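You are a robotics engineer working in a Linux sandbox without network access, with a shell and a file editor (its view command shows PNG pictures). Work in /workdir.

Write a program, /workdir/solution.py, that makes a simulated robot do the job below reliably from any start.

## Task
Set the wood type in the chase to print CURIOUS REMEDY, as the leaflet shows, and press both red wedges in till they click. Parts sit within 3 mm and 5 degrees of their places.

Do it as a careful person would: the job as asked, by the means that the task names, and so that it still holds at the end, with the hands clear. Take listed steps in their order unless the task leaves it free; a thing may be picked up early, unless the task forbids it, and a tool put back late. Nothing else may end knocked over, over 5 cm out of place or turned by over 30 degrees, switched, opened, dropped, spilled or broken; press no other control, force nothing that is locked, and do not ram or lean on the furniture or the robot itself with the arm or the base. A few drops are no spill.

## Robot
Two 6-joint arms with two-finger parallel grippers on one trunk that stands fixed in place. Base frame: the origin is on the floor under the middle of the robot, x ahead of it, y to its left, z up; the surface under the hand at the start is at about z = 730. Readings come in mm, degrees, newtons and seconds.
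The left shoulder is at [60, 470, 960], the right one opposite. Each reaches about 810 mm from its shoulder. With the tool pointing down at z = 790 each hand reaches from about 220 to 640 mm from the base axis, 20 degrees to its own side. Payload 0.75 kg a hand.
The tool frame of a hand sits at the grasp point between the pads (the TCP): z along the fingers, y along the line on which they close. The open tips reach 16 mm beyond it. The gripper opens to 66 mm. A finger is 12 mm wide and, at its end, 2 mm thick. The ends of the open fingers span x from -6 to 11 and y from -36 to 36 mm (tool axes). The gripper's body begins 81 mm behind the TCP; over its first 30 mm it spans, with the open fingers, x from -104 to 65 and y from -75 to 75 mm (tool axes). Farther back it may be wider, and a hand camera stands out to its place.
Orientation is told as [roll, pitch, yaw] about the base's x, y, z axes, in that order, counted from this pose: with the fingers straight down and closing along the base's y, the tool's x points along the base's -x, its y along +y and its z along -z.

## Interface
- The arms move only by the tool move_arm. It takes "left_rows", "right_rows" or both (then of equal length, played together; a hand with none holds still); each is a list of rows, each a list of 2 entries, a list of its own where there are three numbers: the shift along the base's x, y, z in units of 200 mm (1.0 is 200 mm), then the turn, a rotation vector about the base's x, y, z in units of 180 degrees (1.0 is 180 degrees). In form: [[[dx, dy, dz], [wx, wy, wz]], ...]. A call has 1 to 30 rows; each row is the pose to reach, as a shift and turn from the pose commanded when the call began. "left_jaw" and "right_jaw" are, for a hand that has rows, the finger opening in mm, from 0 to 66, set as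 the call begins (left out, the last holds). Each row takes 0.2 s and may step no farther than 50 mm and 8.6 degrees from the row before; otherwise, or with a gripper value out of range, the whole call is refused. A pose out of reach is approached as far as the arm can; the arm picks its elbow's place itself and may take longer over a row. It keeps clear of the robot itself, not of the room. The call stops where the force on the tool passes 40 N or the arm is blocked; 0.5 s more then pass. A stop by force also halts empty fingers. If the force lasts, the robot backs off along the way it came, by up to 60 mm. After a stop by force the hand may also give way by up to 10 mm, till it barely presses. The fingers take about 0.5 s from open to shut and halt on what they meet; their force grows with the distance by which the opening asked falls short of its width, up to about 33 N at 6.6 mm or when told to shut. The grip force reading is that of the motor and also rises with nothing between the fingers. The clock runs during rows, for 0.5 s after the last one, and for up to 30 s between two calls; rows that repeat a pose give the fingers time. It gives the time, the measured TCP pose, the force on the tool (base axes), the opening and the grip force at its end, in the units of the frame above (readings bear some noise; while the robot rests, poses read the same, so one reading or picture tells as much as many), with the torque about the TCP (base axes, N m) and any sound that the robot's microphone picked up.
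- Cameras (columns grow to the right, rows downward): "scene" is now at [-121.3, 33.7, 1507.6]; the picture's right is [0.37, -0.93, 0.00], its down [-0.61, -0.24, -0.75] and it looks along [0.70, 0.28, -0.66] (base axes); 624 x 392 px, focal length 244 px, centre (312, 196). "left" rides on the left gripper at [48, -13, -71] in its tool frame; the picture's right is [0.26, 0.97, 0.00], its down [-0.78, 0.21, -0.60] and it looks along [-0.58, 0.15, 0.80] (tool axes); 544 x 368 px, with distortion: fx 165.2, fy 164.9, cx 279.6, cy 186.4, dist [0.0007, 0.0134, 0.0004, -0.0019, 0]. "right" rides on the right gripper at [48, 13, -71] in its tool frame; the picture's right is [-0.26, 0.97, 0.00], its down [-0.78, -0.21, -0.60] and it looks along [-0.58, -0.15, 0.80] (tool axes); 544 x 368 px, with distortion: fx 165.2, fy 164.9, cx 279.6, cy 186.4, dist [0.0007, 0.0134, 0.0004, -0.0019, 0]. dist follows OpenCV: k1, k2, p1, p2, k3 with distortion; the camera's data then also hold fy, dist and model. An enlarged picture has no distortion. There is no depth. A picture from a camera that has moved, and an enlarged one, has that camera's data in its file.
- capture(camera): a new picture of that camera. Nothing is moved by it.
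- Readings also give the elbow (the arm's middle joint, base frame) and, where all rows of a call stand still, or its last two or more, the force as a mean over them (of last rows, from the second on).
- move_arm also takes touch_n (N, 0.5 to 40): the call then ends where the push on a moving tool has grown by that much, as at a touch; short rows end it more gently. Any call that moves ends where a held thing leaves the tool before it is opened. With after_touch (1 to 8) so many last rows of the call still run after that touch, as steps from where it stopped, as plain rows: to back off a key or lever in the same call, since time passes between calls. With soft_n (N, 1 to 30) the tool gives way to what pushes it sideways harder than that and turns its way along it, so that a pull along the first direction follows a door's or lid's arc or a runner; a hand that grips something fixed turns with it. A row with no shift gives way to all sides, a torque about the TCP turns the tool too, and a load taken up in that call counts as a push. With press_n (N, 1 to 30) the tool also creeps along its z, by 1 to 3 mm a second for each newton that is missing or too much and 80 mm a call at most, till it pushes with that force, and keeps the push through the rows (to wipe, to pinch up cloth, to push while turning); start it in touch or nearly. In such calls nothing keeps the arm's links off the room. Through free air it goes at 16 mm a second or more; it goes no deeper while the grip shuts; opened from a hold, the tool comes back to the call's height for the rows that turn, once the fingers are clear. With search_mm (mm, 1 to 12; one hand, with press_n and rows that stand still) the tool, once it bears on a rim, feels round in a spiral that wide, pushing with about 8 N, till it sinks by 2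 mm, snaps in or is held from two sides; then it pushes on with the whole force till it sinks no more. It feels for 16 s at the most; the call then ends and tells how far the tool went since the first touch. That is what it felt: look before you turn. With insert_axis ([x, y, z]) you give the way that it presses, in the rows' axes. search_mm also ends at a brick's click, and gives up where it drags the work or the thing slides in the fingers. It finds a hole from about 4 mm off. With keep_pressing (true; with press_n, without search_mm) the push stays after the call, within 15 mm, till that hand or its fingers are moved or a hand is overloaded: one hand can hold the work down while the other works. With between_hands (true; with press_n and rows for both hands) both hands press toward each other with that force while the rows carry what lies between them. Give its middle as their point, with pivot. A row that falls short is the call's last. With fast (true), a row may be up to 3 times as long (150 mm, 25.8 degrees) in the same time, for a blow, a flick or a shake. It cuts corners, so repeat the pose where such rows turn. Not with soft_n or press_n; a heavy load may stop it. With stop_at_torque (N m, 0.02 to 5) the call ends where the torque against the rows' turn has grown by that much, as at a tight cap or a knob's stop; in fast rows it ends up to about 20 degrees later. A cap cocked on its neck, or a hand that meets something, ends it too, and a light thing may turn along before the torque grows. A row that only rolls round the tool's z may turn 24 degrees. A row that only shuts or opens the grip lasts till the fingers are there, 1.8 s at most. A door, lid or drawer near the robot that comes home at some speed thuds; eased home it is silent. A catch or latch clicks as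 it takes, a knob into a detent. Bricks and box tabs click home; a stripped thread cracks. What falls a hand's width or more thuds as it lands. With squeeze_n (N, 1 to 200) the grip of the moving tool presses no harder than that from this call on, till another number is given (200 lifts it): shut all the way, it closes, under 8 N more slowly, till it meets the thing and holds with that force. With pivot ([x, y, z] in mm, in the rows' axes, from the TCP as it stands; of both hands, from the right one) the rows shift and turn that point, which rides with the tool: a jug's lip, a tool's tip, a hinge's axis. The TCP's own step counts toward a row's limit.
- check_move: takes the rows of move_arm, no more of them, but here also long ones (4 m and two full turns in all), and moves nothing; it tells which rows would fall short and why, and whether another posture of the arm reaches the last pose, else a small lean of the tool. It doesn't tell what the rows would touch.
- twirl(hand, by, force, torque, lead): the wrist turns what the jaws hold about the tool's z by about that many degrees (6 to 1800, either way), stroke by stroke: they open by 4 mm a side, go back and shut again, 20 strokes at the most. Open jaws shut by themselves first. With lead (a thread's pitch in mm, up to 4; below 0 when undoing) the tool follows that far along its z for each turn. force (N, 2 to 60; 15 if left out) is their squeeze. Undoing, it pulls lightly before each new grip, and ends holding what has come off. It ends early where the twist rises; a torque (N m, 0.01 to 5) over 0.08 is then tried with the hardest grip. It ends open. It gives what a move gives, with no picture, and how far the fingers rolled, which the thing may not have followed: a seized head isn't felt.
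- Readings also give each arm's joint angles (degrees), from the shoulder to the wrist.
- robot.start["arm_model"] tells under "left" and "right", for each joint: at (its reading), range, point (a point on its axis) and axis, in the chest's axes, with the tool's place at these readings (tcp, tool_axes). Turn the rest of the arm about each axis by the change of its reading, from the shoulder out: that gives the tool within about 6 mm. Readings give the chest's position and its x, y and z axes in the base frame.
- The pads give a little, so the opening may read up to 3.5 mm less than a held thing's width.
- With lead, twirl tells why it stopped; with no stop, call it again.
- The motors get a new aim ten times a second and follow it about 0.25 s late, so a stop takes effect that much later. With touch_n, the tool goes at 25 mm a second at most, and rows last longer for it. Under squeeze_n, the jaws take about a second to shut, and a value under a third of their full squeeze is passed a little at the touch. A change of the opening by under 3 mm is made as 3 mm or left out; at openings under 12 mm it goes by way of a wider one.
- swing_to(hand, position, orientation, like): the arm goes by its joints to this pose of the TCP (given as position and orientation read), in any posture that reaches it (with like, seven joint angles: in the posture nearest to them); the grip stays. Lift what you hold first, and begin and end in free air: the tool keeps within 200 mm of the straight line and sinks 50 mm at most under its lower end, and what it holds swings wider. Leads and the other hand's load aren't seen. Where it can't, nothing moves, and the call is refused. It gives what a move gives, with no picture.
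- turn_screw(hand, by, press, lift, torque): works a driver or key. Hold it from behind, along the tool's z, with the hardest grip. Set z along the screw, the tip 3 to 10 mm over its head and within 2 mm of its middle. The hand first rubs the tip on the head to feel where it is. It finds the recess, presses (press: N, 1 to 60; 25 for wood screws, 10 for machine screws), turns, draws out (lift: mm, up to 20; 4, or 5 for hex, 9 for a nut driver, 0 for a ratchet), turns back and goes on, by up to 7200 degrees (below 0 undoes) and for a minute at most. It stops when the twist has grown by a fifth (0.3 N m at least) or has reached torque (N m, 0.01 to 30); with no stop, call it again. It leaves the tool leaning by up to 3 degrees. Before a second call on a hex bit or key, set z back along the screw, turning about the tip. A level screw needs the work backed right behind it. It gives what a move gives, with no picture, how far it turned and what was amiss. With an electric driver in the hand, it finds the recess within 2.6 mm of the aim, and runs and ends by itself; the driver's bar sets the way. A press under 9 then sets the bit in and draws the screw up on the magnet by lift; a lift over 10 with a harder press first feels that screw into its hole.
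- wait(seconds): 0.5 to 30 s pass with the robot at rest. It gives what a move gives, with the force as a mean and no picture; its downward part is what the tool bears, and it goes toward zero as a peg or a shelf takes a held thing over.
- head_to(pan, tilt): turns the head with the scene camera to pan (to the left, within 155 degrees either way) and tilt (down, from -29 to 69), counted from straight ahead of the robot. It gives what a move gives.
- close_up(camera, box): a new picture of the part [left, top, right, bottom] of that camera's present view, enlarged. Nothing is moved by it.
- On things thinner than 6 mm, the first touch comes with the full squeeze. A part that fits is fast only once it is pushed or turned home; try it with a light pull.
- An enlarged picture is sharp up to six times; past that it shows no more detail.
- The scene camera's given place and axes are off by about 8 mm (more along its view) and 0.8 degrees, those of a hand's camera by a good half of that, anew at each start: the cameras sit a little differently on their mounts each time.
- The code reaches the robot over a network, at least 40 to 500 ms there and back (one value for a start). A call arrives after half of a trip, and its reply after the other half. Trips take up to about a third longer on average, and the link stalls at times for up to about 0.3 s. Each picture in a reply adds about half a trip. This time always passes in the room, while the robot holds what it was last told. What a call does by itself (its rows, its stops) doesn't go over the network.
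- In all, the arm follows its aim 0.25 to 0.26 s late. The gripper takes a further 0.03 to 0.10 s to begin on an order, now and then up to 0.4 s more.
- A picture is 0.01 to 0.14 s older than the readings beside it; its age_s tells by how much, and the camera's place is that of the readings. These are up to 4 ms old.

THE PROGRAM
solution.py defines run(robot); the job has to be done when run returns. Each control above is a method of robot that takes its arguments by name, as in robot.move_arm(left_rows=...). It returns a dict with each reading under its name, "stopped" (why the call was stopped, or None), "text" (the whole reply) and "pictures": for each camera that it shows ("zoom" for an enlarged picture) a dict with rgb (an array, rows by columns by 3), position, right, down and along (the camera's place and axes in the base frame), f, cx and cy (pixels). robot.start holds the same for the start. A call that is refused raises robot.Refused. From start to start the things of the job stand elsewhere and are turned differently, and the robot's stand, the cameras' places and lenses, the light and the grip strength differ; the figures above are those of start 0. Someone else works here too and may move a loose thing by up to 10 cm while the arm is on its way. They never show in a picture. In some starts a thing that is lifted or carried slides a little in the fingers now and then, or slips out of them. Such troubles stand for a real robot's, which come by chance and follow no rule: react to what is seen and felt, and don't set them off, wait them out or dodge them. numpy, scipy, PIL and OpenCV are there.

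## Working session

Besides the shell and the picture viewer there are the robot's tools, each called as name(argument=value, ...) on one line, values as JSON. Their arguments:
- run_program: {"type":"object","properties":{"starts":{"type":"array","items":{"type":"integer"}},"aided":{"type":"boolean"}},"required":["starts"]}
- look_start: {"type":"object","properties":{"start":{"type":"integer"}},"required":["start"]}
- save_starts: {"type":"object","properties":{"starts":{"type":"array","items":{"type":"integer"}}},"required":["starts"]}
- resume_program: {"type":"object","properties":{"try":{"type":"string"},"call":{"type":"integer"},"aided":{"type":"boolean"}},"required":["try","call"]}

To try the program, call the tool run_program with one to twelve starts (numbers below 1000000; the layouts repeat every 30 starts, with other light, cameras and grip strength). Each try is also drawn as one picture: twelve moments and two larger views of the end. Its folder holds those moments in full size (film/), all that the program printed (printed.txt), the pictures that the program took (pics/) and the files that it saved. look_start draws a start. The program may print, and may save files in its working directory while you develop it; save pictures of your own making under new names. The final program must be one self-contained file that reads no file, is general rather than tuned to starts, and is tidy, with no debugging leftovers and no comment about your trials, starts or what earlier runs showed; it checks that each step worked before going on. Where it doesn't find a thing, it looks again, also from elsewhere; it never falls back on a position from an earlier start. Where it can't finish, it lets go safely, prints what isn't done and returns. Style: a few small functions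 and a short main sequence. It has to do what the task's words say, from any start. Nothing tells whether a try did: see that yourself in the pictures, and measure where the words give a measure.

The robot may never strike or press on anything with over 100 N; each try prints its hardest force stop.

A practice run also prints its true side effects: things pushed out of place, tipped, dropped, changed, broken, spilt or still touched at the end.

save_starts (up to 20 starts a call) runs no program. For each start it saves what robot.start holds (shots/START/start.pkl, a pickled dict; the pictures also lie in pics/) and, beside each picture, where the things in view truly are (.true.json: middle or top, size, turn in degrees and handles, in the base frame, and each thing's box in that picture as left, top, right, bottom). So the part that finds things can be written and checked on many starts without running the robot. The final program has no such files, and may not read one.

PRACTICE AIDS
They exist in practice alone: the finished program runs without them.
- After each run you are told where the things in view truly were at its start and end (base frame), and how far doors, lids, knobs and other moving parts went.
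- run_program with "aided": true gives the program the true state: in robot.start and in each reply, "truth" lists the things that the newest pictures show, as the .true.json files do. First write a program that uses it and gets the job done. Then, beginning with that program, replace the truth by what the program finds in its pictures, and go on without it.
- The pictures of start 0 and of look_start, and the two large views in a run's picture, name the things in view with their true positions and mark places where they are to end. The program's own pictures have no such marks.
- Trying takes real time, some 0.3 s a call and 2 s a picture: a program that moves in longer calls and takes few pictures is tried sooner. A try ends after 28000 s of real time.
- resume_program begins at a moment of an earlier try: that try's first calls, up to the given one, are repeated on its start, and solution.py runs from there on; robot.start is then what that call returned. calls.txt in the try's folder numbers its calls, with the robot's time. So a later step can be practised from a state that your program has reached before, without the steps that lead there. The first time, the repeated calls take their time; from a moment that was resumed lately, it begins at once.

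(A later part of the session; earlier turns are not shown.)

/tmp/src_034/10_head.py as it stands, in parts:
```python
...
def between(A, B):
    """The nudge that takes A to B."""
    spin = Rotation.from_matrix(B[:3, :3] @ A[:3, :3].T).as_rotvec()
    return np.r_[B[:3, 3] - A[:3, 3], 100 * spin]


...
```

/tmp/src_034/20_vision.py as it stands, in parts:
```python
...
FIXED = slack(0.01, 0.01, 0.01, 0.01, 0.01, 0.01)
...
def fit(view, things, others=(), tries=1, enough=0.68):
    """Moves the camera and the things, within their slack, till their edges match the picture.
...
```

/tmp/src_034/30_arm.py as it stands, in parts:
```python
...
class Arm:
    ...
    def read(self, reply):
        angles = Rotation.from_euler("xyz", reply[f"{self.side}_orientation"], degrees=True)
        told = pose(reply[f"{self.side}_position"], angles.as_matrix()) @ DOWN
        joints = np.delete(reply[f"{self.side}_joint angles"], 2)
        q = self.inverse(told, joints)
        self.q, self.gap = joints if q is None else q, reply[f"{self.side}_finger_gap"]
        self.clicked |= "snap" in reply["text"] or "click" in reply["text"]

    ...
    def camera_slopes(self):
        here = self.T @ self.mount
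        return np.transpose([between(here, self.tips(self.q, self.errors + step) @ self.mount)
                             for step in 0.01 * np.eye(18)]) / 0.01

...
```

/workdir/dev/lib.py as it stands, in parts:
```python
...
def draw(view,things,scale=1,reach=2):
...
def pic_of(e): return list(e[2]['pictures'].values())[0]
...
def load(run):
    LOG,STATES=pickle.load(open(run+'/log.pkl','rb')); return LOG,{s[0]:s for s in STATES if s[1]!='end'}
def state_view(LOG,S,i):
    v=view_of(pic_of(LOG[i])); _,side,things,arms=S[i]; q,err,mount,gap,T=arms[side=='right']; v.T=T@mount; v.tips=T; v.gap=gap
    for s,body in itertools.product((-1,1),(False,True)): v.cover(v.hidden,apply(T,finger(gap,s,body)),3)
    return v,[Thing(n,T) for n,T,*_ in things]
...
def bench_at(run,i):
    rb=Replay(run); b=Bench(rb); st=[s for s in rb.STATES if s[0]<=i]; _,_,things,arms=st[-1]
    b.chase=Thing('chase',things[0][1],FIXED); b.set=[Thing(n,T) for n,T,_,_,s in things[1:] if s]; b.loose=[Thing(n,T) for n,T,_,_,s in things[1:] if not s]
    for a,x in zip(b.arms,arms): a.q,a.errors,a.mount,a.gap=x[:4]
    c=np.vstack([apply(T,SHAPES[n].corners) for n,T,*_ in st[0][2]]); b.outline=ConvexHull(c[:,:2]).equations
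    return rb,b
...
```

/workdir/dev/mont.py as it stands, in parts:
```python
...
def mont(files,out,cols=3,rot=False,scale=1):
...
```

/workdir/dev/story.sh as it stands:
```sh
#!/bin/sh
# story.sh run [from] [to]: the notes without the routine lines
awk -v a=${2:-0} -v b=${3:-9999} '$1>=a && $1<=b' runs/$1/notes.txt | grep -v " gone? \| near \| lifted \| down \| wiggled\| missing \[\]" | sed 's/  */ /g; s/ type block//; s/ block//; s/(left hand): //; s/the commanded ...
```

run_program(starts=[68,69,70,71,72,73,74,75,76,77,78,79])

```text
start 68: the program ran to its end; ended at 503 s after 179 calls; force stops 0; side effects: none; picture: runs/034_start68/film.png
truly, at the start (base frame, mm): spacing bar middle [625.0, 195.0, 747.0], turned -89.0 degrees; star type block middle [606.0, 365.0, 753.0], turned 85.0 degrees; letter c block middle [528.0, 15.0, 753.0], turned -88.0 degrees; letter u block middle [450.0, 15.0, 753.0], turned -92.0 degrees; letter r block middle [528.0, -51.0, 753.0], turned -83.0 degrees; letter i block middle [606.0, 431.0, 753.0], turned -94.0 degrees; letter o block middle [528.0, 497.0, 753.0], turned -97.0 degrees; letter u block middle [450.0, 365.0, 753.0], turned -92.0 degrees; letter s block middle [450.0, -51.0, 753.0], turned 97.0 degrees; letter r block middle [528.0, 431.0, 753.0], turned -84.0 degrees; letter e block middle [450.0, 431.0, 753.0], turned 85.0 degrees; letter m block middle [606.0, 15.0, 753.0], turned -91.0 degrees; letter e block middle [528.0, -117.0, 753.0], turned -83.0 degrees; letter d block middle [450.0, 497.0, 753.0], turned 96.0 degrees; letter y block middle [450.0, -117.0, 753.0], turned -88.0 degrees; cog type block middle [528.0, 365.0, 753.0], turned -88.0 degrees
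truly, at the end (base frame, mm): spacing bar middle [494.0, 189.0, 753.0], turned -90.0 degrees; star type block middle [523.0, 96.0, 759.0], turned 90.0 degrees; letter c block middle [522.0, 119.0, 759.0], turned -90.0 degrees; letter u block middle [523.0, 145.0, 759.0], turned -90.0 degrees; letter r block middle [528.0, -51.0, 753.0], turned -83.0 degrees; letter i block middle [522.0, 191.0, 759.0], turned -90.0 degrees; letter o block middle [523.0, 211.0, 759.0], turned -90.0 degrees; letter u block middle [522.0, 237.0, 759.0], turned -91.0 degrees; letter s block middle [522.0, 266.0, 759.0], turned -91.0 degrees; letter r block middle [523.0, 171.0, 759.0], turned -90.0 degrees; letter e block middle [450.0, 431.0, 753.0], turned 85.0 degrees; letter m block middle [606.0, 15.0, 753.0], turned -91.0 degrees; letter e block middle [528.0, -117.0, 753.0], turned -83.0 degrees; letter d block middle [450.0, 497.0, 753.0], turned 96.0 degrees; letter y block middle [450.0, -117.0, 753.0], turned -88.0 degrees; cog type block middle [528.0, 365.0, 753.0], turned -88.0 degrees
Not finished: the right hand's picture does not fit. Not set: cog, D, M, wedge, E, R, wedge, Y, E.

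start 69: the program ran to its end; ended at 908 s after 319 calls; force stops 0; side effects: none; picture: runs/034_start69/film.png
truly, at the start (base frame, mm): spacing bar middle [625.0, 195.0, 747.0], turned -89.0 degrees; star type block middle [606.0, 365.0, 753.0], turned 85.0 degrees; letter c block middle [528.0, 15.0, 753.0], turned -88.0 degrees; letter u block middle [450.0, 15.0, 753.0], turned -92.0 degrees; letter r block middle [528.0, -51.0, 753.0], turned -83.0 degrees; letter i block middle [606.0, 431.0, 753.0], turned -94.0 degrees; letter o block middle [528.0, 497.0, 753.0], turned -97.0 degrees; letter u block middle [450.0, 365.0, 753.0], turned -92.0 degrees; letter s block middle [450.0, -51.0, 753.0], turned 97.0 degrees; letter r block middle [528.0, 431.0, 753.0], turned -84.0 degrees; letter e block middle [450.0, 431.0, 753.0], turned 85.0 degrees; letter m block middle [606.0, 15.0, 753.0], turned -91.0 degrees; letter e block middle [528.0, -117.0, 753.0], turned -83.0 degrees; letter d block middle [450.0, 497.0, 753.0], turned 96.0 degrees; letter y block middle [450.0, -117.0, 753.0], turned -88.0 degrees; cog type block middle [528.0, 365.0, 753.0], turned -88.0 degrees
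truly, at the end (base frame, mm): spacing bar middle [496.0, 189.0, 753.0], turned -90.0 degrees; star type block middle [524.0, 96.0, 759.0], turned 90.0 degrees; letter c block middle [524.0, 119.0, 759.0], turned -90.0 degrees; letter u block middle [524.0, 145.0, 759.0], turned -90.0 degrees; letter r block middle [467.0, 99.0, 759.0], turned -90.0 degrees; letter i block middle [524.0, 191.0, 759.0], turned -90.0 degrees; letter o block middle [524.0, 211.0, 759.0], turned -90.0 degrees; letter u block middle [524.0, 237.0, 759.0], turned -90.0 degrees; letter s block middle [524.0, 263.0, 759.0], turned -90.0 degrees; letter r block middle [524.0, 171.0, 759.0], turned -90.0 degrees; letter e block middle [467.0, 124.0, 759.0], turned -90.0 degrees; letter m block middle [467.0, 152.0, 759.0], turned -90.0 degrees; letter e block middle [467.0, 180.0, 759.0], turned -90.0 degrees; letter d block middle [467.0, 205.0, 759.0], turned -90.0 degrees; letter y block middle [467.0, 231.0, 759.0], turned -90.0 degrees; cog type block middle [467.0, 260.0, 759.0], turned -90.0 degrees
Both rows are set and both wedges have clicked.

start 70: the program ran to its end; ended at 815 s after 314 calls; force stops 0; side effects: none; picture: runs/034_start70/film.png
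truly, at the start (base frame, mm): spacing bar middle [625.0, 195.0, 747.0], turned -89.0 degrees; star type block middle [606.0, 365.0, 753.0], turned 85.0 degrees; letter c block middle [528.0, 15.0, 753.0], turned -88.0 degrees; letter u block middle [450.0, 15.0, 753.0], turned -92.0 degrees; letter r block middle [528.0, -51.0, 753.0], turned -83.0 degrees; letter i block middle [606.0, 431.0, 753.0], turned -94.0 degrees; letter o block middle [528.0, 497.0, 753.0], turned -97.0 degrees; letter u block middle [450.0, 365.0, 753.0], turned -92.0 degrees; letter s block middle [450.0, -51.0, 753.0], turned 97.0 degrees; letter r block middle [528.0, 431.0, 753.0], turned -84.0 degrees; letter e block middle [450.0, 431.0, 753.0], turned 85.0 degrees; letter m block middle [606.0, 15.0, 753.0], turned -91.0 degrees; letter e block middle [528.0, -117.0, 753.0], turned -83.0 degrees; letter d block middle [450.0, 497.0, 753.0], turned 96.0 degrees; letter y block middle [450.0, -117.0, 753.0], turned -88.0 degrees; cog type block middle [528.0, 365.0, 753.0], turned -88.0 degrees
truly, at the end (base frame, mm): spacing bar middle [496.0, 189.0, 753.0], turned -90.0 degrees; star type block middle [525.0, 96.0, 759.0], turned 90.0 degrees; letter c block middle [524.0, 119.0, 759.0], turned -90.0 degrees; letter u block middle [524.0, 145.0, 759.0], turned -90.0 degrees; letter r block middle [468.0, 98.0, 759.0], turned -90.0 degrees; letter i block middle [524.0, 191.0, 759.0], turned -90.0 degrees; letter o block middle [524.0, 211.0, 759.0], turned -90.0 degrees; letter u block middle [524.0, 237.0, 759.0], turned -90.0 degrees; letter s block middle [524.0, 263.0, 759.0], turned -90.0 degrees; letter r block middle [524.0, 171.0, 759.0], turned -90.0 degrees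; letter e block middle [468.0, 123.0, 759.0], turned -90.0 degrees; letter m block middle [468.0, 152.0, 759.0], turned -90.0 degrees; letter e block middle [468.0, 180.0, 759.0], turned -90.0 degrees; letter d block middle [468.0, 205.0, 759.0], turned -90.0 degrees; letter y block middle [468.0, 231.0, 759.0], turned -90.0 degrees; cog type block middle [467.0, 260.0, 759.0], turned -90.0 degrees
Both rows are set and both wedges have clicked.

start 71: the program ran to its end; ended at 929 s after 320 calls; force stops 0; side effects: none; picture: runs/034_start71/film.png
truly, at the start (base frame, mm): spacing bar middle [625.0, 195.0, 747.0], turned -89.0 degrees; star type block middle [606.0, 365.0, 753.0], turned 85.0 degrees; letter c block middle [528.0, 15.0, 753.0], turned -88.0 degrees; letter u block middle [450.0, 15.0, 753.0], turned -92.0 degrees; letter r block middle [528.0, -51.0, 753.0], turned -83.0 degrees; letter i block middle [606.0, 431.0, 753.0], turned -94.0 degrees; letter o block middle [528.0, 497.0, 753.0], turned -97.0 degrees; letter u block middle [450.0, 365.0, 753.0], turned -92.0 degrees; letter s block middle [450.0, -51.0, 753.0], turned 97.0 degrees; letter r block middle [528.0, 431.0, 753.0], turned -84.0 degrees; letter e block middle [450.0, 431.0, 753.0], turned 85.0 degrees; letter m block middle [606.0, 15.0, 753.0], turned -91.0 degrees; letter e block middle [528.0, -117.0, 753.0], turned -83.0 degrees; letter d block middle [450.0, 497.0, 753.0], turned 96.0 degrees; letter y block middle [450.0, -117.0, 753.0], turned -88.0 degrees; cog type block middle [528.0, 365.0, 753.0], turned -88.0 degrees
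truly, at the end (base frame, mm): spacing bar middle [496.0, 189.0, 753.0], turned -90.0 degrees; star type block middle [524.0, 96.0, 759.0], turned 90.0 degrees; letter c block middle [524.0, 119.0, 759.0], turned -90.0 degrees; letter u block middle [524.0, 145.0, 759.0], turned -90.0 degrees; letter r block middle [467.0, 99.0, 759.0], turned -90.0 degrees; letter i block middle [524.0, 191.0, 759.0], turned -90.0 degrees; letter o block middle [524.0, 211.0, 759.0], turned -90.0 degrees; letter u block middle [524.0, 237.0, 759.0], turned -90.0 degrees; letter s block middle [524.0, 263.0, 759.0], turned -90.0 degrees; letter r block middle [524.0, 171.0, 759.0], turned -90.0 degrees; letter e block middle [467.0, 124.0, 759.0], turned -90.0 degrees; letter m block middle [467.0, 152.0, 759.0], turned -90.0 degrees; letter e block middle [467.0, 180.0, 759.0], turned -90.0 degrees; letter d block middle [467.0, 205.0, 759.0], turned -90.0 degrees; letter y block middle [467.0, 231.0, 759.0], turned -90.0 degrees; cog type block middle [467.0, 260.0, 759.0], turned -90.0 degrees
Both rows are set and both wedges have clicked.

start 72: the program ran to its end; ended at 879 s after 345 calls; force stops 0; side effects: none; picture: runs/034_start72/film.png
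truly, at the start (base frame, mm): spacing bar middle [625.0, 195.0, 747.0], turned -89.0 degrees; star type block middle [606.0, 365.0, 753.0], turned 85.0 degrees; letter c block middle [528.0, 15.0, 753.0], turned -88.0 degrees; letter u block middle [450.0, 15.0, 753.0], turned -92.0 degrees; letter r block middle [528.0, -51.0, 753.0], turned -83.0 degrees; letter i block middle [606.0, 431.0, 753.0], turned -94.0 degrees; letter o block middle [528.0, 497.0, 753.0], turned -97.0 degrees; letter u block middle [450.0, 365.0, 753.0], turned -92.0 degrees; letter s block middle [450.0, -51.0, 753.0], turned 97.0 degrees; letter r block middle [528.0, 431.0, 753.0], turned -84.0 degrees; letter e block middle [450.0, 431.0, 753.0], turned 85.0 degrees; letter m block middle [606.0, 15.0, 753.0], turned -91.0 degrees; letter e block middle [528.0, -117.0, 753.0], turned -83.0 degrees; letter d block middle [450.0, 497.0, 753.0], turned 96.0 degrees; letter y block middle [450.0, -117.0, 753.0], turned -88.0 degrees; cog type block middle [528.0, 365.0, 753.0], turned -88.0 degrees
truly, at the end (base frame, mm): spacing bar middle [496.0, 189.0, 753.0], turned -90.0 degrees; star type block middle [524.0, 96.0, 759.0], turned 90.0 degrees; letter c block middle [524.0, 119.0, 759.0], turned -90.0 degrees; letter u block middle [524.0, 145.0, 759.0], turned -90.0 degrees; letter r block middle [467.0, 99.0, 759.0], turned -90.0 degrees; letter i block middle [524.0, 191.0, 759.0], turned -90.0 degrees; letter o block middle [524.0, 211.0, 759.0], turned -90.0 degrees; letter u block middle [524.0, 237.0, 759.0], turned -90.0 degrees; letter s block middle [524.0, 263.0, 759.0], turned -89.0 degrees; letter r block middle [524.0, 171.0, 759.0], turned -90.0 degrees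; letter e block middle [467.0, 124.0, 759.0], turned -90.0 degrees; letter m block middle [467.0, 152.0, 759.0], turned -90.0 degrees; letter e block middle [467.0, 180.0, 759.0], turned -90.0 degrees; letter d block middle [467.0, 205.0, 759.0], turned -90.0 degrees; letter y block middle [467.0, 231.0, 759.0], turned -90.0 degrees; cog type block middle [467.0, 260.0, 759.0], turned -90.0 degrees
Both rows are set and both wedges have clicked.

start 73: the program ran to its end; ended at 854 s after 313 calls; force stops 0; side effects: none; picture: runs/034_start73/film.png
truly, at the start (base frame, mm): spacing bar middle [625.0, 195.0, 747.0], turned -89.0 degrees; star type block middle [606.0, 365.0, 753.0], turned 85.0 degrees; letter c block middle [528.0, 15.0, 753.0], turned -88.0 degrees; letter u block middle [450.0, 15.0, 753.0], turned -92.0 degrees; letter r block middle [528.0, -51.0, 753.0], turned -83.0 degrees; letter i block middle [606.0, 431.0, 753.0], turned -94.0 degrees; letter o block middle [528.0, 497.0, 753.0], turned -97.0 degrees; letter u block middle [450.0, 365.0, 753.0], turned -92.0 degrees; letter s block middle [450.0, -51.0, 753.0], turned 97.0 degrees; letter r block middle [528.0, 431.0, 753.0], turned -84.0 degrees; letter e block middle [450.0, 431.0, 753.0], turned 85.0 degrees; letter m block middle [606.0, 15.0, 753.0], turned -91.0 degrees; letter e block middle [528.0, -117.0, 753.0], turned -83.0 degrees; letter d block middle [450.0, 497.0, 753.0], turned 96.0 degrees; letter y block middle [450.0, -117.0, 753.0], turned -88.0 degrees; cog type block middle [528.0, 365.0, 753.0], turned -88.0 degrees
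truly, at the end (base frame, mm): spacing bar middle [496.0, 189.0, 753.0], turned -90.0 degrees; star type block middle [524.0, 95.0, 759.0], turned 90.0 degrees; letter c block middle [524.0, 118.0, 759.0], turned -90.0 degrees; letter u block middle [524.0, 144.0, 759.0], turned -90.0 degrees; letter r block middle [467.0, 98.0, 759.0], turned -90.0 degrees; letter i block middle [524.0, 191.0, 759.0], turned -90.0 degrees; letter o block middle [524.0, 211.0, 759.0], turned -90.0 degrees; letter u block middle [524.0, 237.0, 759.0], turned -90.0 degrees; letter s block middle [524.0, 263.0, 759.0], turned -90.0 degrees; letter r block middle [524.0, 170.0, 759.0], turned -90.0 degrees; letter e block middle [467.0, 124.0, 759.0], turned -90.0 degrees; letter m block middle [467.0, 152.0, 759.0], turned -90.0 degrees; letter e block middle [467.0, 180.0, 759.0], turned -90.0 degrees; letter d block middle [467.0, 205.0, 759.0], turned -90.0 degrees; letter y block middle [467.0, 231.0, 759.0], turned -90.0 degrees; cog type block middle [467.0, 260.0, 759.0], turned -90.0 degrees
Both rows are set and both wedges have clicked.

start 74: the program ran to its end; ended at 985 s after 339 calls; force stops 1, the hardest at 40 N; side effects: none; picture: runs/034_start74/film.png
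truly, at the start (base frame, mm): spacing bar middle [625.0, 195.0, 747.0], turned -89.0 degrees; star type block middle [606.0, 365.0, 753.0], turned 85.0 degrees; letter c block middle [528.0, 15.0, 753.0], turned -88.0 degrees; letter u block middle [450.0, 15.0, 753.0], turned -92.0 degrees; letter r block middle [528.0, -51.0, 753.0], turned -83.0 degrees; letter i block middle [606.0, 431.0, 753.0], turned -94.0 degrees; letter o block middle [528.0, 497.0, 753.0], turned -97.0 degrees; letter u block middle [450.0, 365.0, 753.0], turned -92.0 degrees; letter s block middle [450.0, -51.0, 753.0], turned 97.0 degrees; letter r block middle [528.0, 431.0, 753.0], turned -84.0 degrees; letter e block middle [450.0, 431.0, 753.0], turned 85.0 degrees; letter m block middle [606.0, 15.0, 753.0], turned -91.0 degrees; letter e block middle [528.0, -117.0, 753.0], turned -83.0 degrees; letter d block middle [450.0, 497.0, 753.0], turned 96.0 degrees; letter y block middle [450.0, -117.0, 753.0], turned -88.0 degrees; cog type block middle [528.0, 365.0, 753.0], turned -88.0 degrees
truly, at the end (base frame, mm): spacing bar middle [496.0, 189.0, 753.0], turned -90.0 degrees; star type block middle [525.0, 95.0, 759.0], turned 90.0 degrees; letter c block middle [525.0, 118.0, 759.0], turned -90.0 degrees; letter u block middle [525.0, 144.0, 759.0], turned -90.0 degrees; letter r block middle [468.0, 98.0, 759.0], turned -90.0 degrees; letter i block middle [525.0, 190.0, 759.0], turned -90.0 degrees; letter o block middle [525.0, 211.0, 759.0], turned -90.0 degrees; letter u block middle [525.0, 237.0, 759.0], turned -90.0 degrees; letter s block middle [525.0, 263.0, 759.0], turned -90.0 degrees; letter r block middle [525.0, 170.0, 759.0], turned -90.0 degrees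; letter e block middle [468.0, 123.0, 759.0], turned -90.0 degrees; letter m block middle [468.0, 151.0, 759.0], turned -90.0 degrees; letter e block middle [467.0, 180.0, 759.0], turned -90.0 degrees; letter d block middle [467.0, 205.0, 759.0], turned -90.0 degrees; letter y block middle [467.0, 231.0, 759.0], turned -90.0 degrees; cog type block middle [467.0, 260.0, 759.0], turned -90.0 degrees
Both rows are set and both wedges have clicked.

start 75: the program ran to its end; ended at 916 s after 354 calls; force stops 1, the hardest at 40 N; side effects: none; picture: runs/034_start75/film.png
truly, at the start (base frame, mm): spacing bar middle [625.0, 195.0, 747.0], turned -89.0 degrees; star type block middle [606.0, 365.0, 753.0], turned 85.0 degrees; letter c block middle [528.0, 15.0, 753.0], turned -88.0 degrees; letter u block middle [450.0, 15.0, 753.0], turned -92.0 degrees; letter r block middle [528.0, -51.0, 753.0], turned -83.0 degrees; letter i block middle [606.0, 431.0, 753.0], turned -94.0 degrees; letter o block middle [528.0, 497.0, 753.0], turned -97.0 degrees; letter u block middle [450.0, 365.0, 753.0], turned -92.0 degrees; letter s block middle [450.0, -51.0, 753.0], turned 97.0 degrees; letter r block middle [528.0, 431.0, 753.0], turned -84.0 degrees; letter e block middle [450.0, 431.0, 753.0], turned 85.0 degrees; letter m block middle [606.0, 15.0, 753.0], turned -91.0 degrees; letter e block middle [528.0, -117.0, 753.0], turned -83.0 degrees; letter d block middle [450.0, 497.0, 753.0], turned 96.0 degrees; letter y block middle [450.0, -117.0, 753.0], turned -88.0 degrees; cog type block middle [528.0, 365.0, 753.0], turned -88.0 degrees
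truly, at the end (base frame, mm): spacing bar middle [496.0, 189.0, 753.0], turned -90.0 degrees; star type block middle [524.0, 96.0, 759.0], turned 90.0 degrees; letter c block middle [524.0, 119.0, 759.0], turned -90.0 degrees; letter u block middle [524.0, 145.0, 759.0], turned -90.0 degrees; letter r block middle [467.0, 99.0, 759.0], turned -90.0 degrees; letter i block middle [524.0, 191.0, 759.0], turned -90.0 degrees; letter o block middle [524.0, 211.0, 759.0], turned -90.0 degrees; letter u block middle [524.0, 237.0, 759.0], turned -90.0 degrees; letter s block middle [524.0, 263.0, 759.0], turned -89.0 degrees; letter r block middle [524.0, 171.0, 759.0], turned -90.0 degrees; letter e block middle [467.0, 124.0, 759.0], turned -90.0 degrees; letter m block middle [468.0, 152.0, 759.0], turned -90.0 degrees; letter e block middle [467.0, 180.0, 759.0], turned -90.0 degrees; letter d block middle [468.0, 205.0, 759.0], turned -90.0 degrees; letter y block middle [467.0, 231.0, 759.0], turned -90.0 degrees; cog type block middle [467.0, 260.0, 759.0], turned -90.0 degrees
Both rows are set and both wedges have clicked.

start 76: the program ran to its end; ended at 834 s after 317 calls; force stops 0; side effects: none; picture: runs/034_start76/film.png
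truly, at the start (base frame, mm): spacing bar middle [625.0, 195.0, 747.0], turned -89.0 degrees; star type block middle [606.0, 365.0, 753.0], turned 85.0 degrees; letter c block middle [528.0, 15.0, 753.0], turned -88.0 degrees; letter u block middle [450.0, 15.0, 753.0], turned -92.0 degrees; letter r block middle [528.0, -51.0, 753.0], turned -83.0 degrees; letter i block middle [606.0, 431.0, 753.0], turned -94.0 degrees; letter o block middle [528.0, 497.0, 753.0], turned -97.0 degrees; letter u block middle [450.0, 365.0, 753.0], turned -92.0 degrees; letter s block middle [450.0, -51.0, 753.0], turned 97.0 degrees; letter r block middle [528.0, 431.0, 753.0], turned -84.0 degrees; letter e block middle [450.0, 431.0, 753.0], turned 85.0 degrees; letter m block middle [606.0, 15.0, 753.0], turned -91.0 degrees; letter e block middle [528.0, -117.0, 753.0], turned -83.0 degrees; letter d block middle [450.0, 497.0, 753.0], turned 96.0 degrees; letter y block middle [450.0, -117.0, 753.0], turned -88.0 degrees; cog type block middle [528.0, 365.0, 753.0], turned -88.0 degrees
truly, at the end (base frame, mm): spacing bar middle [496.0, 189.0, 753.0], turned -90.0 degrees; star type block middle [524.0, 95.0, 759.0], turned 90.0 degrees; letter c block middle [524.0, 118.0, 759.0], turned -90.0 degrees; letter u block middle [524.0, 145.0, 759.0], turned -90.0 degrees; letter r block middle [468.0, 98.0, 759.0], turned -90.0 degrees; letter i block middle [524.0, 191.0, 759.0], turned -89.0 degrees; letter o block middle [524.0, 211.0, 759.0], turned -90.0 degrees; letter u block middle [524.0, 237.0, 759.0], turned -90.0 degrees; letter s block middle [524.0, 263.0, 759.0], turned -90.0 degrees; letter r block middle [524.0, 171.0, 759.0], turned -90.0 degrees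; letter e block middle [468.0, 124.0, 759.0], turned -90.0 degrees; letter m block middle [468.0, 152.0, 759.0], turned -90.0 degrees; letter e block middle [467.0, 180.0, 759.0], turned -90.0 degrees; letter d block middle [467.0, 205.0, 759.0], turned -90.0 degrees; letter y block middle [467.0, 231.0, 759.0], turned -90.0 degrees; cog type block middle [467.0, 260.0, 759.0], turned -90.0 degrees
Both rows are set and both wedges have clicked.

start 77: the program ran to its end; ended at 941 s after 319 calls; force stops 0; side effects: none; picture: runs/034_start77/film.png
truly, at the start (base frame, mm): spacing bar middle [625.0, 195.0, 747.0], turned -89.0 degrees; star type block middle [606.0, 365.0, 753.0], turned 85.0 degrees; letter c block middle [528.0, 15.0, 753.0], turned -88.0 degrees; letter u block middle [450.0, 15.0, 753.0], turned -92.0 degrees; letter r block middle [528.0, -51.0, 753.0], turned -83.0 degrees; letter i block middle [606.0, 431.0, 753.0], turned -94.0 degrees; letter o block middle [528.0, 497.0, 753.0], turned -97.0 degrees; letter u block middle [450.0, 365.0, 753.0], turned -92.0 degrees; letter s block middle [450.0, -51.0, 753.0], turned 97.0 degrees; letter r block middle [528.0, 431.0, 753.0], turned -84.0 degrees; letter e block middle [450.0, 431.0, 753.0], turned 85.0 degrees; letter m block middle [606.0, 15.0, 753.0], turned -91.0 degrees; letter e block middle [528.0, -117.0, 753.0], turned -83.0 degrees; letter d block middle [450.0, 497.0, 753.0], turned 96.0 degrees; letter y block middle [450.0, -117.0, 753.0], turned -88.0 degrees; cog type block middle [528.0, 365.0, 753.0], turned -88.0 degrees
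truly, at the end (base frame, mm): spacing bar middle [496.0, 189.0, 753.0], turned -90.0 degrees; star type block middle [525.0, 95.0, 759.0], turned 90.0 degrees; letter c block middle [525.0, 118.0, 759.0], turned -90.0 degrees; letter u block middle [525.0, 144.0, 759.0], turned -90.0 degrees; letter r block middle [468.0, 98.0, 759.0], turned -90.0 degrees; letter i block middle [525.0, 191.0, 759.0], turned -90.0 degrees; letter o block middle [525.0, 211.0, 759.0], turned -90.0 degrees; letter u block middle [525.0, 237.0, 759.0], turned -90.0 degrees; letter s block middle [525.0, 263.0, 759.0], turned -90.0 degrees; letter r block middle [525.0, 171.0, 759.0], turned -90.0 degrees; letter e block middle [468.0, 123.0, 759.0], turned -90.0 degrees; letter m block middle [468.0, 151.0, 759.0], turned -90.0 degrees; letter e block middle [467.0, 179.0, 759.0], turned -90.0 degrees; letter d block middle [467.0, 204.0, 759.0], turned -90.0 degrees; letter y block middle [467.0, 231.0, 759.0], turned -91.0 degrees; cog type block middle [467.0, 260.0, 759.0], turned -90.0 degrees
Both rows are set and both wedges have clicked.

start 78: the program ran to its end; ended at 804 s after 311 calls; force stops 0; side effects: none; picture: runs/034_start78/film.png
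truly, at the start (base frame, mm): spacing bar middle [625.0, 195.0, 747.0], turned -89.0 degrees; star type block middle [606.0, 365.0, 753.0], turned 85.0 degrees; letter c block middle [528.0, 15.0, 753.0], turned -88.0 degrees; letter u block middle [450.0, 15.0, 753.0], turned -92.0 degrees; letter r block middle [528.0, -51.0, 753.0], turned -83.0 degrees; letter i block middle [606.0, 431.0, 753.0], turned -94.0 degrees; letter o block middle [528.0, 497.0, 753.0], turned -97.0 degrees; letter u block middle [450.0, 365.0, 753.0], turned -92.0 degrees; letter s block middle [450.0, -51.0, 753.0], turned 97.0 degrees; letter r block middle [528.0, 431.0, 753.0], turned -84.0 degrees; letter e block middle [450.0, 431.0, 753.0], turned 85.0 degrees; letter m block middle [606.0, 15.0, 753.0], turned -91.0 degrees; letter e block middle [528.0, -117.0, 753.0], turned -83.0 degrees; letter d block middle [450.0, 497.0, 753.0], turned 96.0 degrees; letter y block middle [450.0, -117.0, 753.0], turned -88.0 degrees; cog type block middle [528.0, 365.0, 753.0], turned -88.0 degrees
truly, at the end (base frame, mm): spacing bar middle [496.0, 189.0, 753.0], turned -90.0 degrees; star type block middle [524.0, 96.0, 759.0], turned 90.0 degrees; letter c block middle [524.0, 119.0, 759.0], turned -90.0 degrees; letter u block middle [524.0, 145.0, 759.0], turned -90.0 degrees; letter r block middle [467.0, 99.0, 759.0], turned -90.0 degrees; letter i block middle [524.0, 191.0, 759.0], turned -90.0 degrees; letter o block middle [524.0, 211.0, 759.0], turned -90.0 degrees; letter u block middle [524.0, 237.0, 759.0], turned -90.0 degrees; letter s block middle [524.0, 263.0, 759.0], turned -90.0 degrees; letter r block middle [524.0, 171.0, 759.0], turned -90.0 degrees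; letter e block middle [467.0, 124.0, 759.0], turned -90.0 degrees; letter m block middle [467.0, 152.0, 759.0], turned -90.0 degrees; letter e block middle [467.0, 180.0, 759.0], turned -90.0 degrees; letter d block middle [467.0, 205.0, 759.0], turned -90.0 degrees; letter y block middle [467.0, 231.0, 759.0], turned -90.0 degrees; cog type block middle [467.0, 260.0, 759.0], turned -90.0 degrees
Both rows are set and both wedges have clicked.

start 79: the program ran to its end; ended at 922 s after 322 calls; force stops 0; side effects: none; picture: runs/034_start79/film.png
truly, at the start (base frame, mm): spacing bar middle [625.0, 195.0, 747.0], turned -89.0 degrees; star type block middle [606.0, 365.0, 753.0], turned 85.0 degrees; letter c block middle [528.0, 15.0, 753.0], turned -88.0 degrees; letter u block middle [450.0, 15.0, 753.0], turned -92.0 degrees; letter r block middle [528.0, -51.0, 753.0], turned -83.0 degrees; letter i block middle [606.0, 431.0, 753.0], turned -94.0 degrees; letter o block middle [528.0, 497.0, 753.0], turned -97.0 degrees; letter u block middle [450.0, 365.0, 753.0], turned -92.0 degrees; letter s block middle [450.0, -51.0, 753.0], turned 97.0 degrees; letter r block middle [528.0, 431.0, 753.0], turned -84.0 degrees; letter e block middle [450.0, 431.0, 753.0], turned 85.0 degrees; letter m block middle [606.0, 15.0, 753.0], turned -91.0 degrees; letter e block middle [528.0, -117.0, 753.0], turned -83.0 degrees; letter d block middle [450.0, 497.0, 753.0], turned 96.0 degrees; letter y block middle [450.0, -117.0, 753.0], turned -88.0 degrees; cog type block middle [528.0, 365.0, 753.0], turned -88.0 degrees
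truly, at the end (base frame, mm): spacing bar middle [496.0, 189.0, 753.0], turned -90.0 degrees; star type block middle [524.0, 95.0, 759.0], turned 90.0 degrees; letter c block middle [524.0, 118.0, 759.0], turned -90.0 degrees; letter u block middle [525.0, 145.0, 759.0], turned -90.0 degrees; letter r block middle [468.0, 98.0, 759.0], turned -90.0 degrees; letter i block middle [524.0, 191.0, 759.0], turned -90.0 degrees; letter o block middle [525.0, 211.0, 759.0], turned -90.0 degrees; letter u block middle [524.0, 237.0, 759.0], turned -90.0 degrees; letter s block middle [525.0, 263.0, 759.0], turned -90.0 degrees; letter r block middle [524.0, 171.0, 759.0], turned -90.0 degrees; letter e block middle [468.0, 123.0, 759.0], turned -90.0 degrees; letter m block middle [468.0, 151.0, 759.0], turned -90.0 degrees; letter e block middle [467.0, 179.0, 759.0], turned -90.0 degrees; letter d block middle [467.0, 204.0, 759.0], turned -90.0 degrees; letter y block middle [467.0, 230.0, 759.0], turned -90.0 degrees; cog type block middle [468.0, 260.0, 759.0], turned -91.0 degrees
Both rows are set and both wedges have clicked.
```

```bash
cd /workdir; grep -E "MISHAP|END" runs/034_start*/notes.txt | cut -c1-170; echo; dev/story.sh 034_start68 0 25;  dev/story.sh 034_start68 125 200
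```

```text
runs/034_start68/notes.txt: 137 MISHAP the right hand's picture does not fit
runs/034_start68/notes.txt: 147 MISHAP the right hand's picture does not fit
runs/034_start68/notes.txt: 157 MISHAP the right hand's picture does not fit
runs/034_start68/notes.txt: 167 MISHAP the right hand's picture does not fit
runs/034_start68/notes.txt: 177 MISHAP the right hand's picture does not fit
runs/034_start68/notes.txt: 177 END the right hand's picture does not fit
runs/034_start72/notes.txt:  47 MISHAP the fingers do not hold the star
runs/034_start72/notes.txt:  58 MISHAP the left arm was stopped: stopped in row 10 (left hand): the held thing left the tool; the commanded pose is now the measured one
runs/034_start74/notes.txt: 191 MISHAP the left arm was stopped: stopped in row 8 (left hand): the force on the tool passed its limit at 40 N (the readings are from after
runs/034_start75/notes.txt:  33 MISHAP the left arm was stopped: stopped in row 1 (left hand): the force on the tool passed its limit at 40 N (the readings are from after
runs/034_start75/notes.txt: 313 MISHAP the right hand's picture does not fit

 127 grip [-0. 0.7 2.8 2.2 0.2 -0.1] 0.71
 129 home [ 0.2 4.6 0.7 -0.1 0.6 2.8]
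 132 left [-0.6 2.6 1.7 -0.2 0.7 -0.3] 0.81 True
 132 LEG R right 5.62 [548.4 -40.2 740.1] -> [460. 25. 740.1] [ 0.4 0.1 -0.9]
 137 MISHAP the right hand's picture does not fit
 144 LEG R right 5.62 [548.4 -40.2 740.1] -> [460. 25. 740.1] [ 0.4 0.1 -0.9]
 147 MISHAP the right hand's picture does not fit
 154 LEG R right 5.62 [548.4 -40.2 740.1] -> [460. 25. 740.1] [ 0.4 0.1 -0.9]
 157 MISHAP the right hand's picture does not fit
 164 LEG R right 5.62 [548.4 -40.2 740.1] -> [460. 25. 740.1] [ 0.4 0.1 -0.9]
 167 MISHAP the right hand's picture does not fit
 174 LEG R right 5.62 [548.4 -40.2 740.1] -> [460. 25. 740.1] [ 0.4 0.1 -0.9]
 177 MISHAP the right hand's picture does not fit
 177 END the right hand's picture does not fit
```

```bash
cd /workdir && head -12 runs/034_start68/notes.txt | cut -c1-170; grep -E " LEG .* right|find |stands" runs/034_start68/notes.txt | cut -c1-120 | head -30; cat dev/views.py dev/mont.py; cat > /tmp/t.py <<'P'
exec(open('/workdir/dev/lib.py').read())
ims=[]
for run,calls in (('034_start68',(137,147)),('034_start75',(313,))):
    LOG,S=load('runs/'+run)
    for i in calls:
        v,things=state_view(LOG,S,i); ims.append(draw(v,things,1))
        print(run,i,[(n,int(s),round(a,2)) for n,T,s,a,_ in S[i][2] if s>10], S[i][3][1][1])
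    ks=[k for k in S if S[k][1]=='right']; print(ks)
    if run.endswith('68'):
        v,things=state_view(LOG,S,ks[0]); ims.append(draw(v,things,1))
cv2.imwrite('/tmp/a.png',np.vstack([np.hstack(ims[:2]),np.hstack(ims[2:])]))
P
python3 /tmp/t.py
```

```text
  18 missing []
  27 calibrated [0. 0. 0. 0. 0. 0. 0. 0. 0. 0. 0. 0. 0. 0. 0. 0. 0. 0.]
  30 calibrated [ 8.6  4.2 -5.   0.9 -0.1  0.  -0.1 -0.  -0.9 -1.6 -0.8 -0.8 -0.1  0.   0.1 -0.2 -0.   0.1]
  30 LEG bar left 3.45 [643.3 206.7 740.1] -> [513.6 200.9 746. ] [ 0.  -0.4 -0.9]
  33 find bar 188 0.90
  34 down [-0.5 -0.2 -0.1  0.1 -0.2 -0.5]
  35 lifted 18.90 [ 0.  -0.2 -0.1  0.1 -0.  -0. ]
  37 grip [ 0.2  0.2 -0.   0.7  0.1 -0.4] 0.50
  38 near [  3.3  -1.6  19.9   1.3 -18.9  -0.2]
  39 home [-1.6  1.3  0.2  0.5 -0.3 -1.3]
  46 gone? cog 1.35 [-0.   0.   0.   0.  -0.   0.7]
  46 gone? D 1.30 [0.2 0.2 0.  0.  0.  0.3]
  33 find bar 188 0.90
  48 find star 80 0.94
  58 find C 138 0.94
  68 find U 137 0.96
  79 find R 134 0.98
  89 find I 85 0.87
  99 find O 123 0.88
 109 find U 142 0.94
 120 find S 143 0.91
 132 LEG R right 5.62 [548.4 -40.2 740.1] -> [460.   25.  740.1] [ 0.4  0.1 -0.9]
 144 LEG R right 5.62 [548.4 -40.2 740.1] -> [460.   25.  740.1] [ 0.4  0.1 -0.9]
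 154 LEG R right 5.62 [548.4 -40.2 740.1] -> [460.   25.  740.1] [ 0.4  0.1 -0.9]
 164 LEG R right 5.62 [548.4 -40.2 740.1] -> [460.   25.  740.1] [ 0.4  0.1 -0.9]
 174 LEG R right 5.62 [548.4 -40.2 740.1] -> [460.   25.  740.1] [ 0.4  0.1 -0.9]
# views.py run name i j k ... : hand pictures at those calls, with the named part's model drawn as it was thought to lie after each
exec(open('/workdir/dev/lib.py').read())
run,name=sys.argv[1],sys.argv[2]; LOG,S=load('runs/'+run); ims=[]
for i in map(int,sys.argv[3:]):
    if i in S and S[i][1]!='head':
        v,things=state_view(LOG,S,i); j=min([k for k in S if k>i],default=i)
        im=v.image.clip(0,255).astype('u1')[:,:,::-1].copy()
        for n,T,_,_,isset in S[i][2]:
            if n==name and not isset:
                t=Thing(n,T)
                for u,ink in zip(v.project(apply(T,t.shape.surface)),t.shape.inked): cv2.circle(im,tuple(np.clip(u,-9999,9999).astype(int)),0,(255,0,255) if ink else (0,255,0),-1)
    else: im=cv2.resize(pic_of(LOG[i])['rgb'][:,:,::-1],(544,371))
    cv2.putText(im,str(i),(5,20),0,.7,(0,255,255),2); ims.append(im)
mont(ims,'/tmp/m.png',3)
import sys,cv2,numpy as np
def mont(files,out,cols=3,rot=False,scale=1):
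    ims=[cv2.imread(f) if isinstance(f,str) else f for f in files]
    if rot: ims=[cv2.rotate(i,cv2.ROTATE_180) for i in ims]
    if scale!=1: ims=[cv2.resize(i,None,fx=scale,fy=scale,interpolation=cv2.INTER_CUBIC if scale>1 else cv2.INTER_AREA) for i in ims]
    H=max(i.shape[0] for i in ims); W=max(i.shape[1] for i in ims)
    rows=-(-len(ims)//cols)
    m=np.zeros((rows*H,cols*W,3),np.uint8)
    for k,i in enumerate(ims):
        i=i.copy()
        if isinstance(files[k],str): cv2.putText(i,files[k].split('/')[-1][:-4],(3,14),0,0.5,(0,255,255),1)
        m[k//cols*H:k//cols*H+i.shape[0],k%cols*W:k%cols*W+i.shape[1]]=i
    cv2.imwrite(out,m)
if __name__=='__main__':
    mont(sys.argv[5:],sys.argv[1],int(sys.argv[2]),int(sys.argv[3]),float(sys.argv[4]))
034_start68 137 [('chase', 62, np.float64(0.08)), ('star', 37, np.float64(0.0)), ('M', 34, np.float64(0.0)), ('R', 165, np.float64(0.07)), ('E', 177, np.float64(0.15))] [0. 0. 0. 0. 0. 0. 0. 0. 0. 0. 0. 0. 0. 0. 0. 0. 0. 0.]
034_start68 147 [('chase', 73, np.float64(0.19)), ('bar', 18, np.float64(0.06)), ('star', 42, np.float64(0.1)), ('C', 53, np.float64(0.0)), ('M', 45, np.float64(0.0)), ('R', 144, np.float64(0.06)), ('Y', 12, np.float64(0.0)), ('E', 150, np.float64(0.17))] [0. 0. 0. 0. 0. 0. 0. 0. 0. 0. 0. 0. 0. 0. 0. 0. 0. 0.]
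[21, 23, 25, 137, 147, 157, 167, 177]
034_start75 313 [('wedge', 85, np.float64(0.0))] [ 5.66  3.18 -0.88  0.08 -0.35 -0.51 -0.8   0.24  0.2   1.34  1.73 -2.33 -1.7   0.26 -0.03 -0.28 -0.4  -0.36]
[19, 163, 168, 171, 221, 226, 229, 258, 264, 267, 313, 323, 329, 332]
```

View /tmp/a.png

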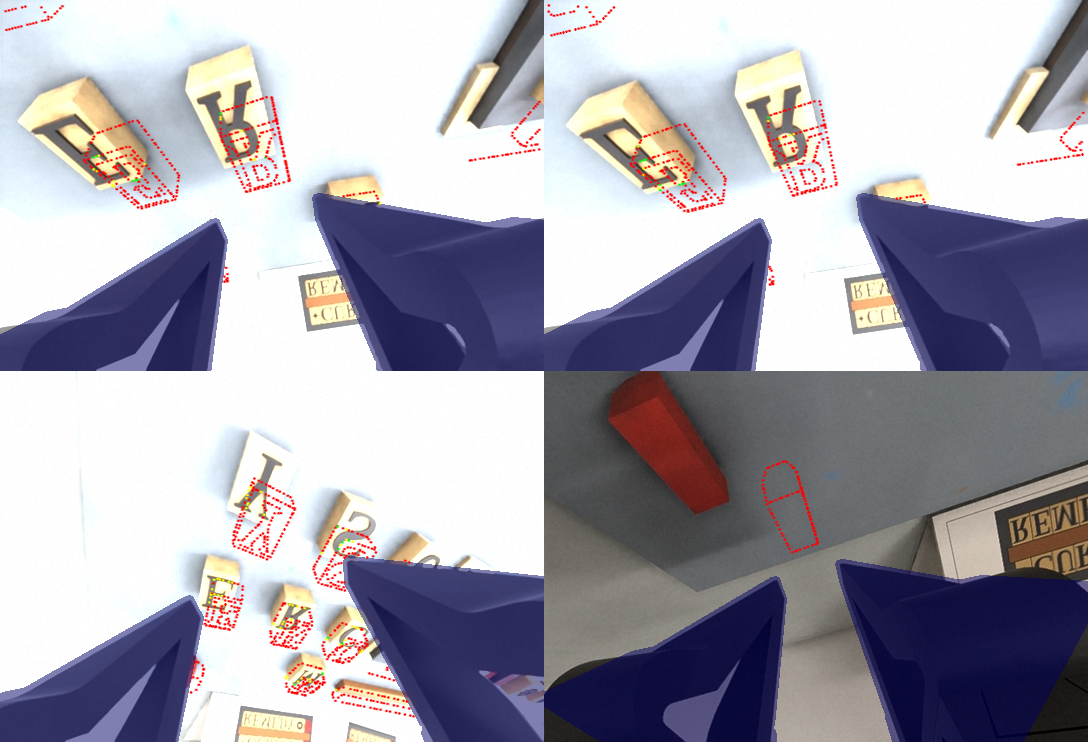

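```bash
cd /workdir && cat > /tmp/t.py <<'P'
exec(open('/workdir/dev/lib.py').read())
run='runs/034_start68'; LOG,S=load(run); ims=[]
for i in (21,23,25,137):
    rb,b=bench_at(run,i); arm=b.arms[1]; v,things=state_view(LOG,S,i)
    sl=arm.camera_slopes(); v.slack=sl@arm.covariance@sl.T; things[0].slack=FIXED
    T0=v.T; Ts=[t.T for t in things]; res=[]
    for k in range(6):
        v.T=T0
        for t,T in zip(things,Ts): t.T=T
        s=fit(v,things,(),16,0.6); res.append((s,v.T,[t.T for t in things]))
    print(i,np.array([r[0] for r in res]), 'sat',(v.image.min(2)>250).mean().round(2),np.median(v.image,(0,1)))
    s,v.T,Ts=max(res,key=lambda r:r[0]); d=between(T0,v.T); print('   ',d, np.sqrt(np.diag(v.slack)), d@inv(v.slack)@d)
    for t,T in zip(things,Ts): t.T=T
    ims.append(draw(v,things))
mont(ims,'/tmp/a.png',2)
P
time python3 /tmp/t.py; cat > /tmp/u.py <<'P'
exec(open('/workdir/dev/lib.py').read())
for run in sorted(glob.glob('runs/0[23][0-9]_*')):
    if run[5:8] not in ('027','028','029','034') : continue
    try: LOG,S=load(run)
    except Exception: continue
    out=[]
    for side in ('left','right'):
        ks=[k for k in S if S[k][1]==side]
        sat=[(pic_of(LOG[k])['rgb'].min(2)>245).mean() for k in ks]; med=[np.percentile(pic_of(LOG[k])['rgb'][:180],50) for k in ks]
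        out.append('%s med %3d sat %.2f max %.2f'%(side[0],np.median(med),np.median(sat),max(sat)) if ks else '')
    print(run[5:],*out)
P
python3 /tmp/u.py
```

```text
21 [0.18 0.18 0.18 0.18 0.18 0.18] sat 0.61 [254. 254. 254.]
    [13.62 10.48  6.98 -0.75  0.54 -1.32] [21.87 22.33 26.37  5.21  5.5   5.55] 1.679456309522174
23 [0.33 0.33 0.33 0.32 0.32 0.33] sat 0.44 [251. 253. 253.]
    [23.65  5.36  0.66  2.93  3.01  0.96] [23.07 22.23 27.88  5.46  5.35  5.45] 4.162114243661593
25 [0.24 0.24 0.24 0.24 0.24 0.24] sat 0.5 [252. 254. 254.]
    [19.65  5.54 -0.19  3.79  1.38  0.85] [21.57 24.03 28.42  5.08  5.74  5.41] 2.9149196913153843
137 [0.08 0.09 0.12 0.08 0.07 0.09] sat 0.38 [242. 252. 252.]
    [ -2.97 -19.08 -61.83  -7.25   8.14  -1.42] [24.17 23.72 30.3   5.65  5.22  5.38] 4.576909120978778
027_start44 l med 113 sat 0.00 max 0.00 r med  98 sat 0.00 max 0.00
027_start45 l med 105 sat 0.00 max 0.00 r med  93 sat 0.00 max 0.00
027_start46 l med 106 sat 0.00 max 0.00 r med 119 sat 0.00 max 0.00
027_start47 l med 113 sat 0.00 max 0.04 r med  99 sat 0.00 max 0.00
027_start49 l med 119 sat 0.00 max 0.01 r med 132 sat 0.00 max 0.00
027_start52 l med 112 sat 0.00 max 0.00 r med 106 sat 0.00 max 0.00
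027_start53 l med  92 sat 0.00 max 0.00 r med 139 sat 0.00 max 0.00
027_start55 l med 114 sat 0.00 max 0.00 r med 133 sat 0.00 max 0.00
028_start44 l med 117 sat 0.00 max 0.00 r med 117 sat 0.00 max 0.00
028_start45 l med 108 sat 0.00 max 0.00 r med 100 sat 0.00 max 0.00
028_start46 l med 107 sat 0.00 max 0.02 r med 121 sat 0.00 max 0.00
028_start47 l med 114 sat 0.00 max 0.00 r med 107 sat 0.00 max 0.00
028_start49 l med 121 sat 0.00 max 0.01 r med 122 sat 0.00 max 0.00
028_start52 l med 113 sat 0.00 max 0.00 r med 104 sat 0.00 max 0.00
028_start53 l med  99 sat 0.00 max 0.00 r med 116 sat 0.00 max 0.00
028_start55 l med 111 sat 0.00 max 0.00 r med 117 sat 0.00 max 0.00
029_start56 l med 105 sat 0.00 max 0.00 r med 135 sat 0.00 max 0.00
029_start57 l med 110 sat 0.00 max 0.00 r med 110 sat 0.00 max 0.00
029_start58 l med 118 sat 0.00 max 0.00 r med 122 sat 0.00 max 0.00
029_start59 l med 109 sat 0.00 max 0.00 r med  97 sat 0.00 max 0.00
029_start60 l med 110 sat 0.00 max 0.00 r med 128 sat 0.00 max 0.00
029_start61 l med 111 sat 0.00 max 0.00 r med 120 sat 0.00 max 0.00
029_start62 l med 114 sat 0.00 max 0.00 r med 108 sat 0.00 max 0.00
029_start63 l med 113 sat 0.00 max 0.00 r med 117 sat 0.00 max 0.00
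029_start64 l med 141 sat 0.00 max 0.06 r med 118 sat 0.00 max 0.00
029_start65 l med  95 sat 0.00 max 0.00 r med 101 sat 0.00 max 0.00
029_start66 l med  98 sat 0.00 max 0.00 r med 112 sat 0.00 max 0.00
029_start67 l med 113 sat 0.00 max 0.00 r med 101 sat 0.00 max 0.00
034_start68 l med 121 sat 0.00 max 0.01 r med 253 sat 0.47 max 0.65
034_start69 l med 124 sat 0.00 max 0.04 r med 154 sat 0.00 max 0.06
034_start70 l med  98 sat 0.00 max 0.00 r med 117 sat 0.00 max 0.00
034_start71 l med 126 sat 0.00 max 0.05 r med 145 sat 0.00 max 0.01
034_start72 l med 101 sat 0.00 max 0.00 r med 111 sat 0.00 max 0.00
034_start73 l med 122 sat 0.00 max 0.00 r med 118 sat 0.00 max 0.00
034_start74 l med  85 sat 0.00 max 0.00 r med 112 sat 0.00 max 0.00
034_start75 l med 114 sat 0.00 max 0.00 r med 112 sat 0.00 max 0.00
034_start76 l med 107 sat 0.00 max 0.00 r med  97 sat 0.00 max 0.00
034_start77 l med 113 sat 0.00 max 0.00 r med 125 sat 0.00 max 0.00
034_start78 l med 121 sat 0.00 max 0.00 r med 109 sat 0.00 max 0.00
034_start79 l med 107 sat 0.00 max 0.00 r med 111 sat 0.00 max 0.00
real	1m56.394s
user	3m36.148s
sys	0m1.534s
```

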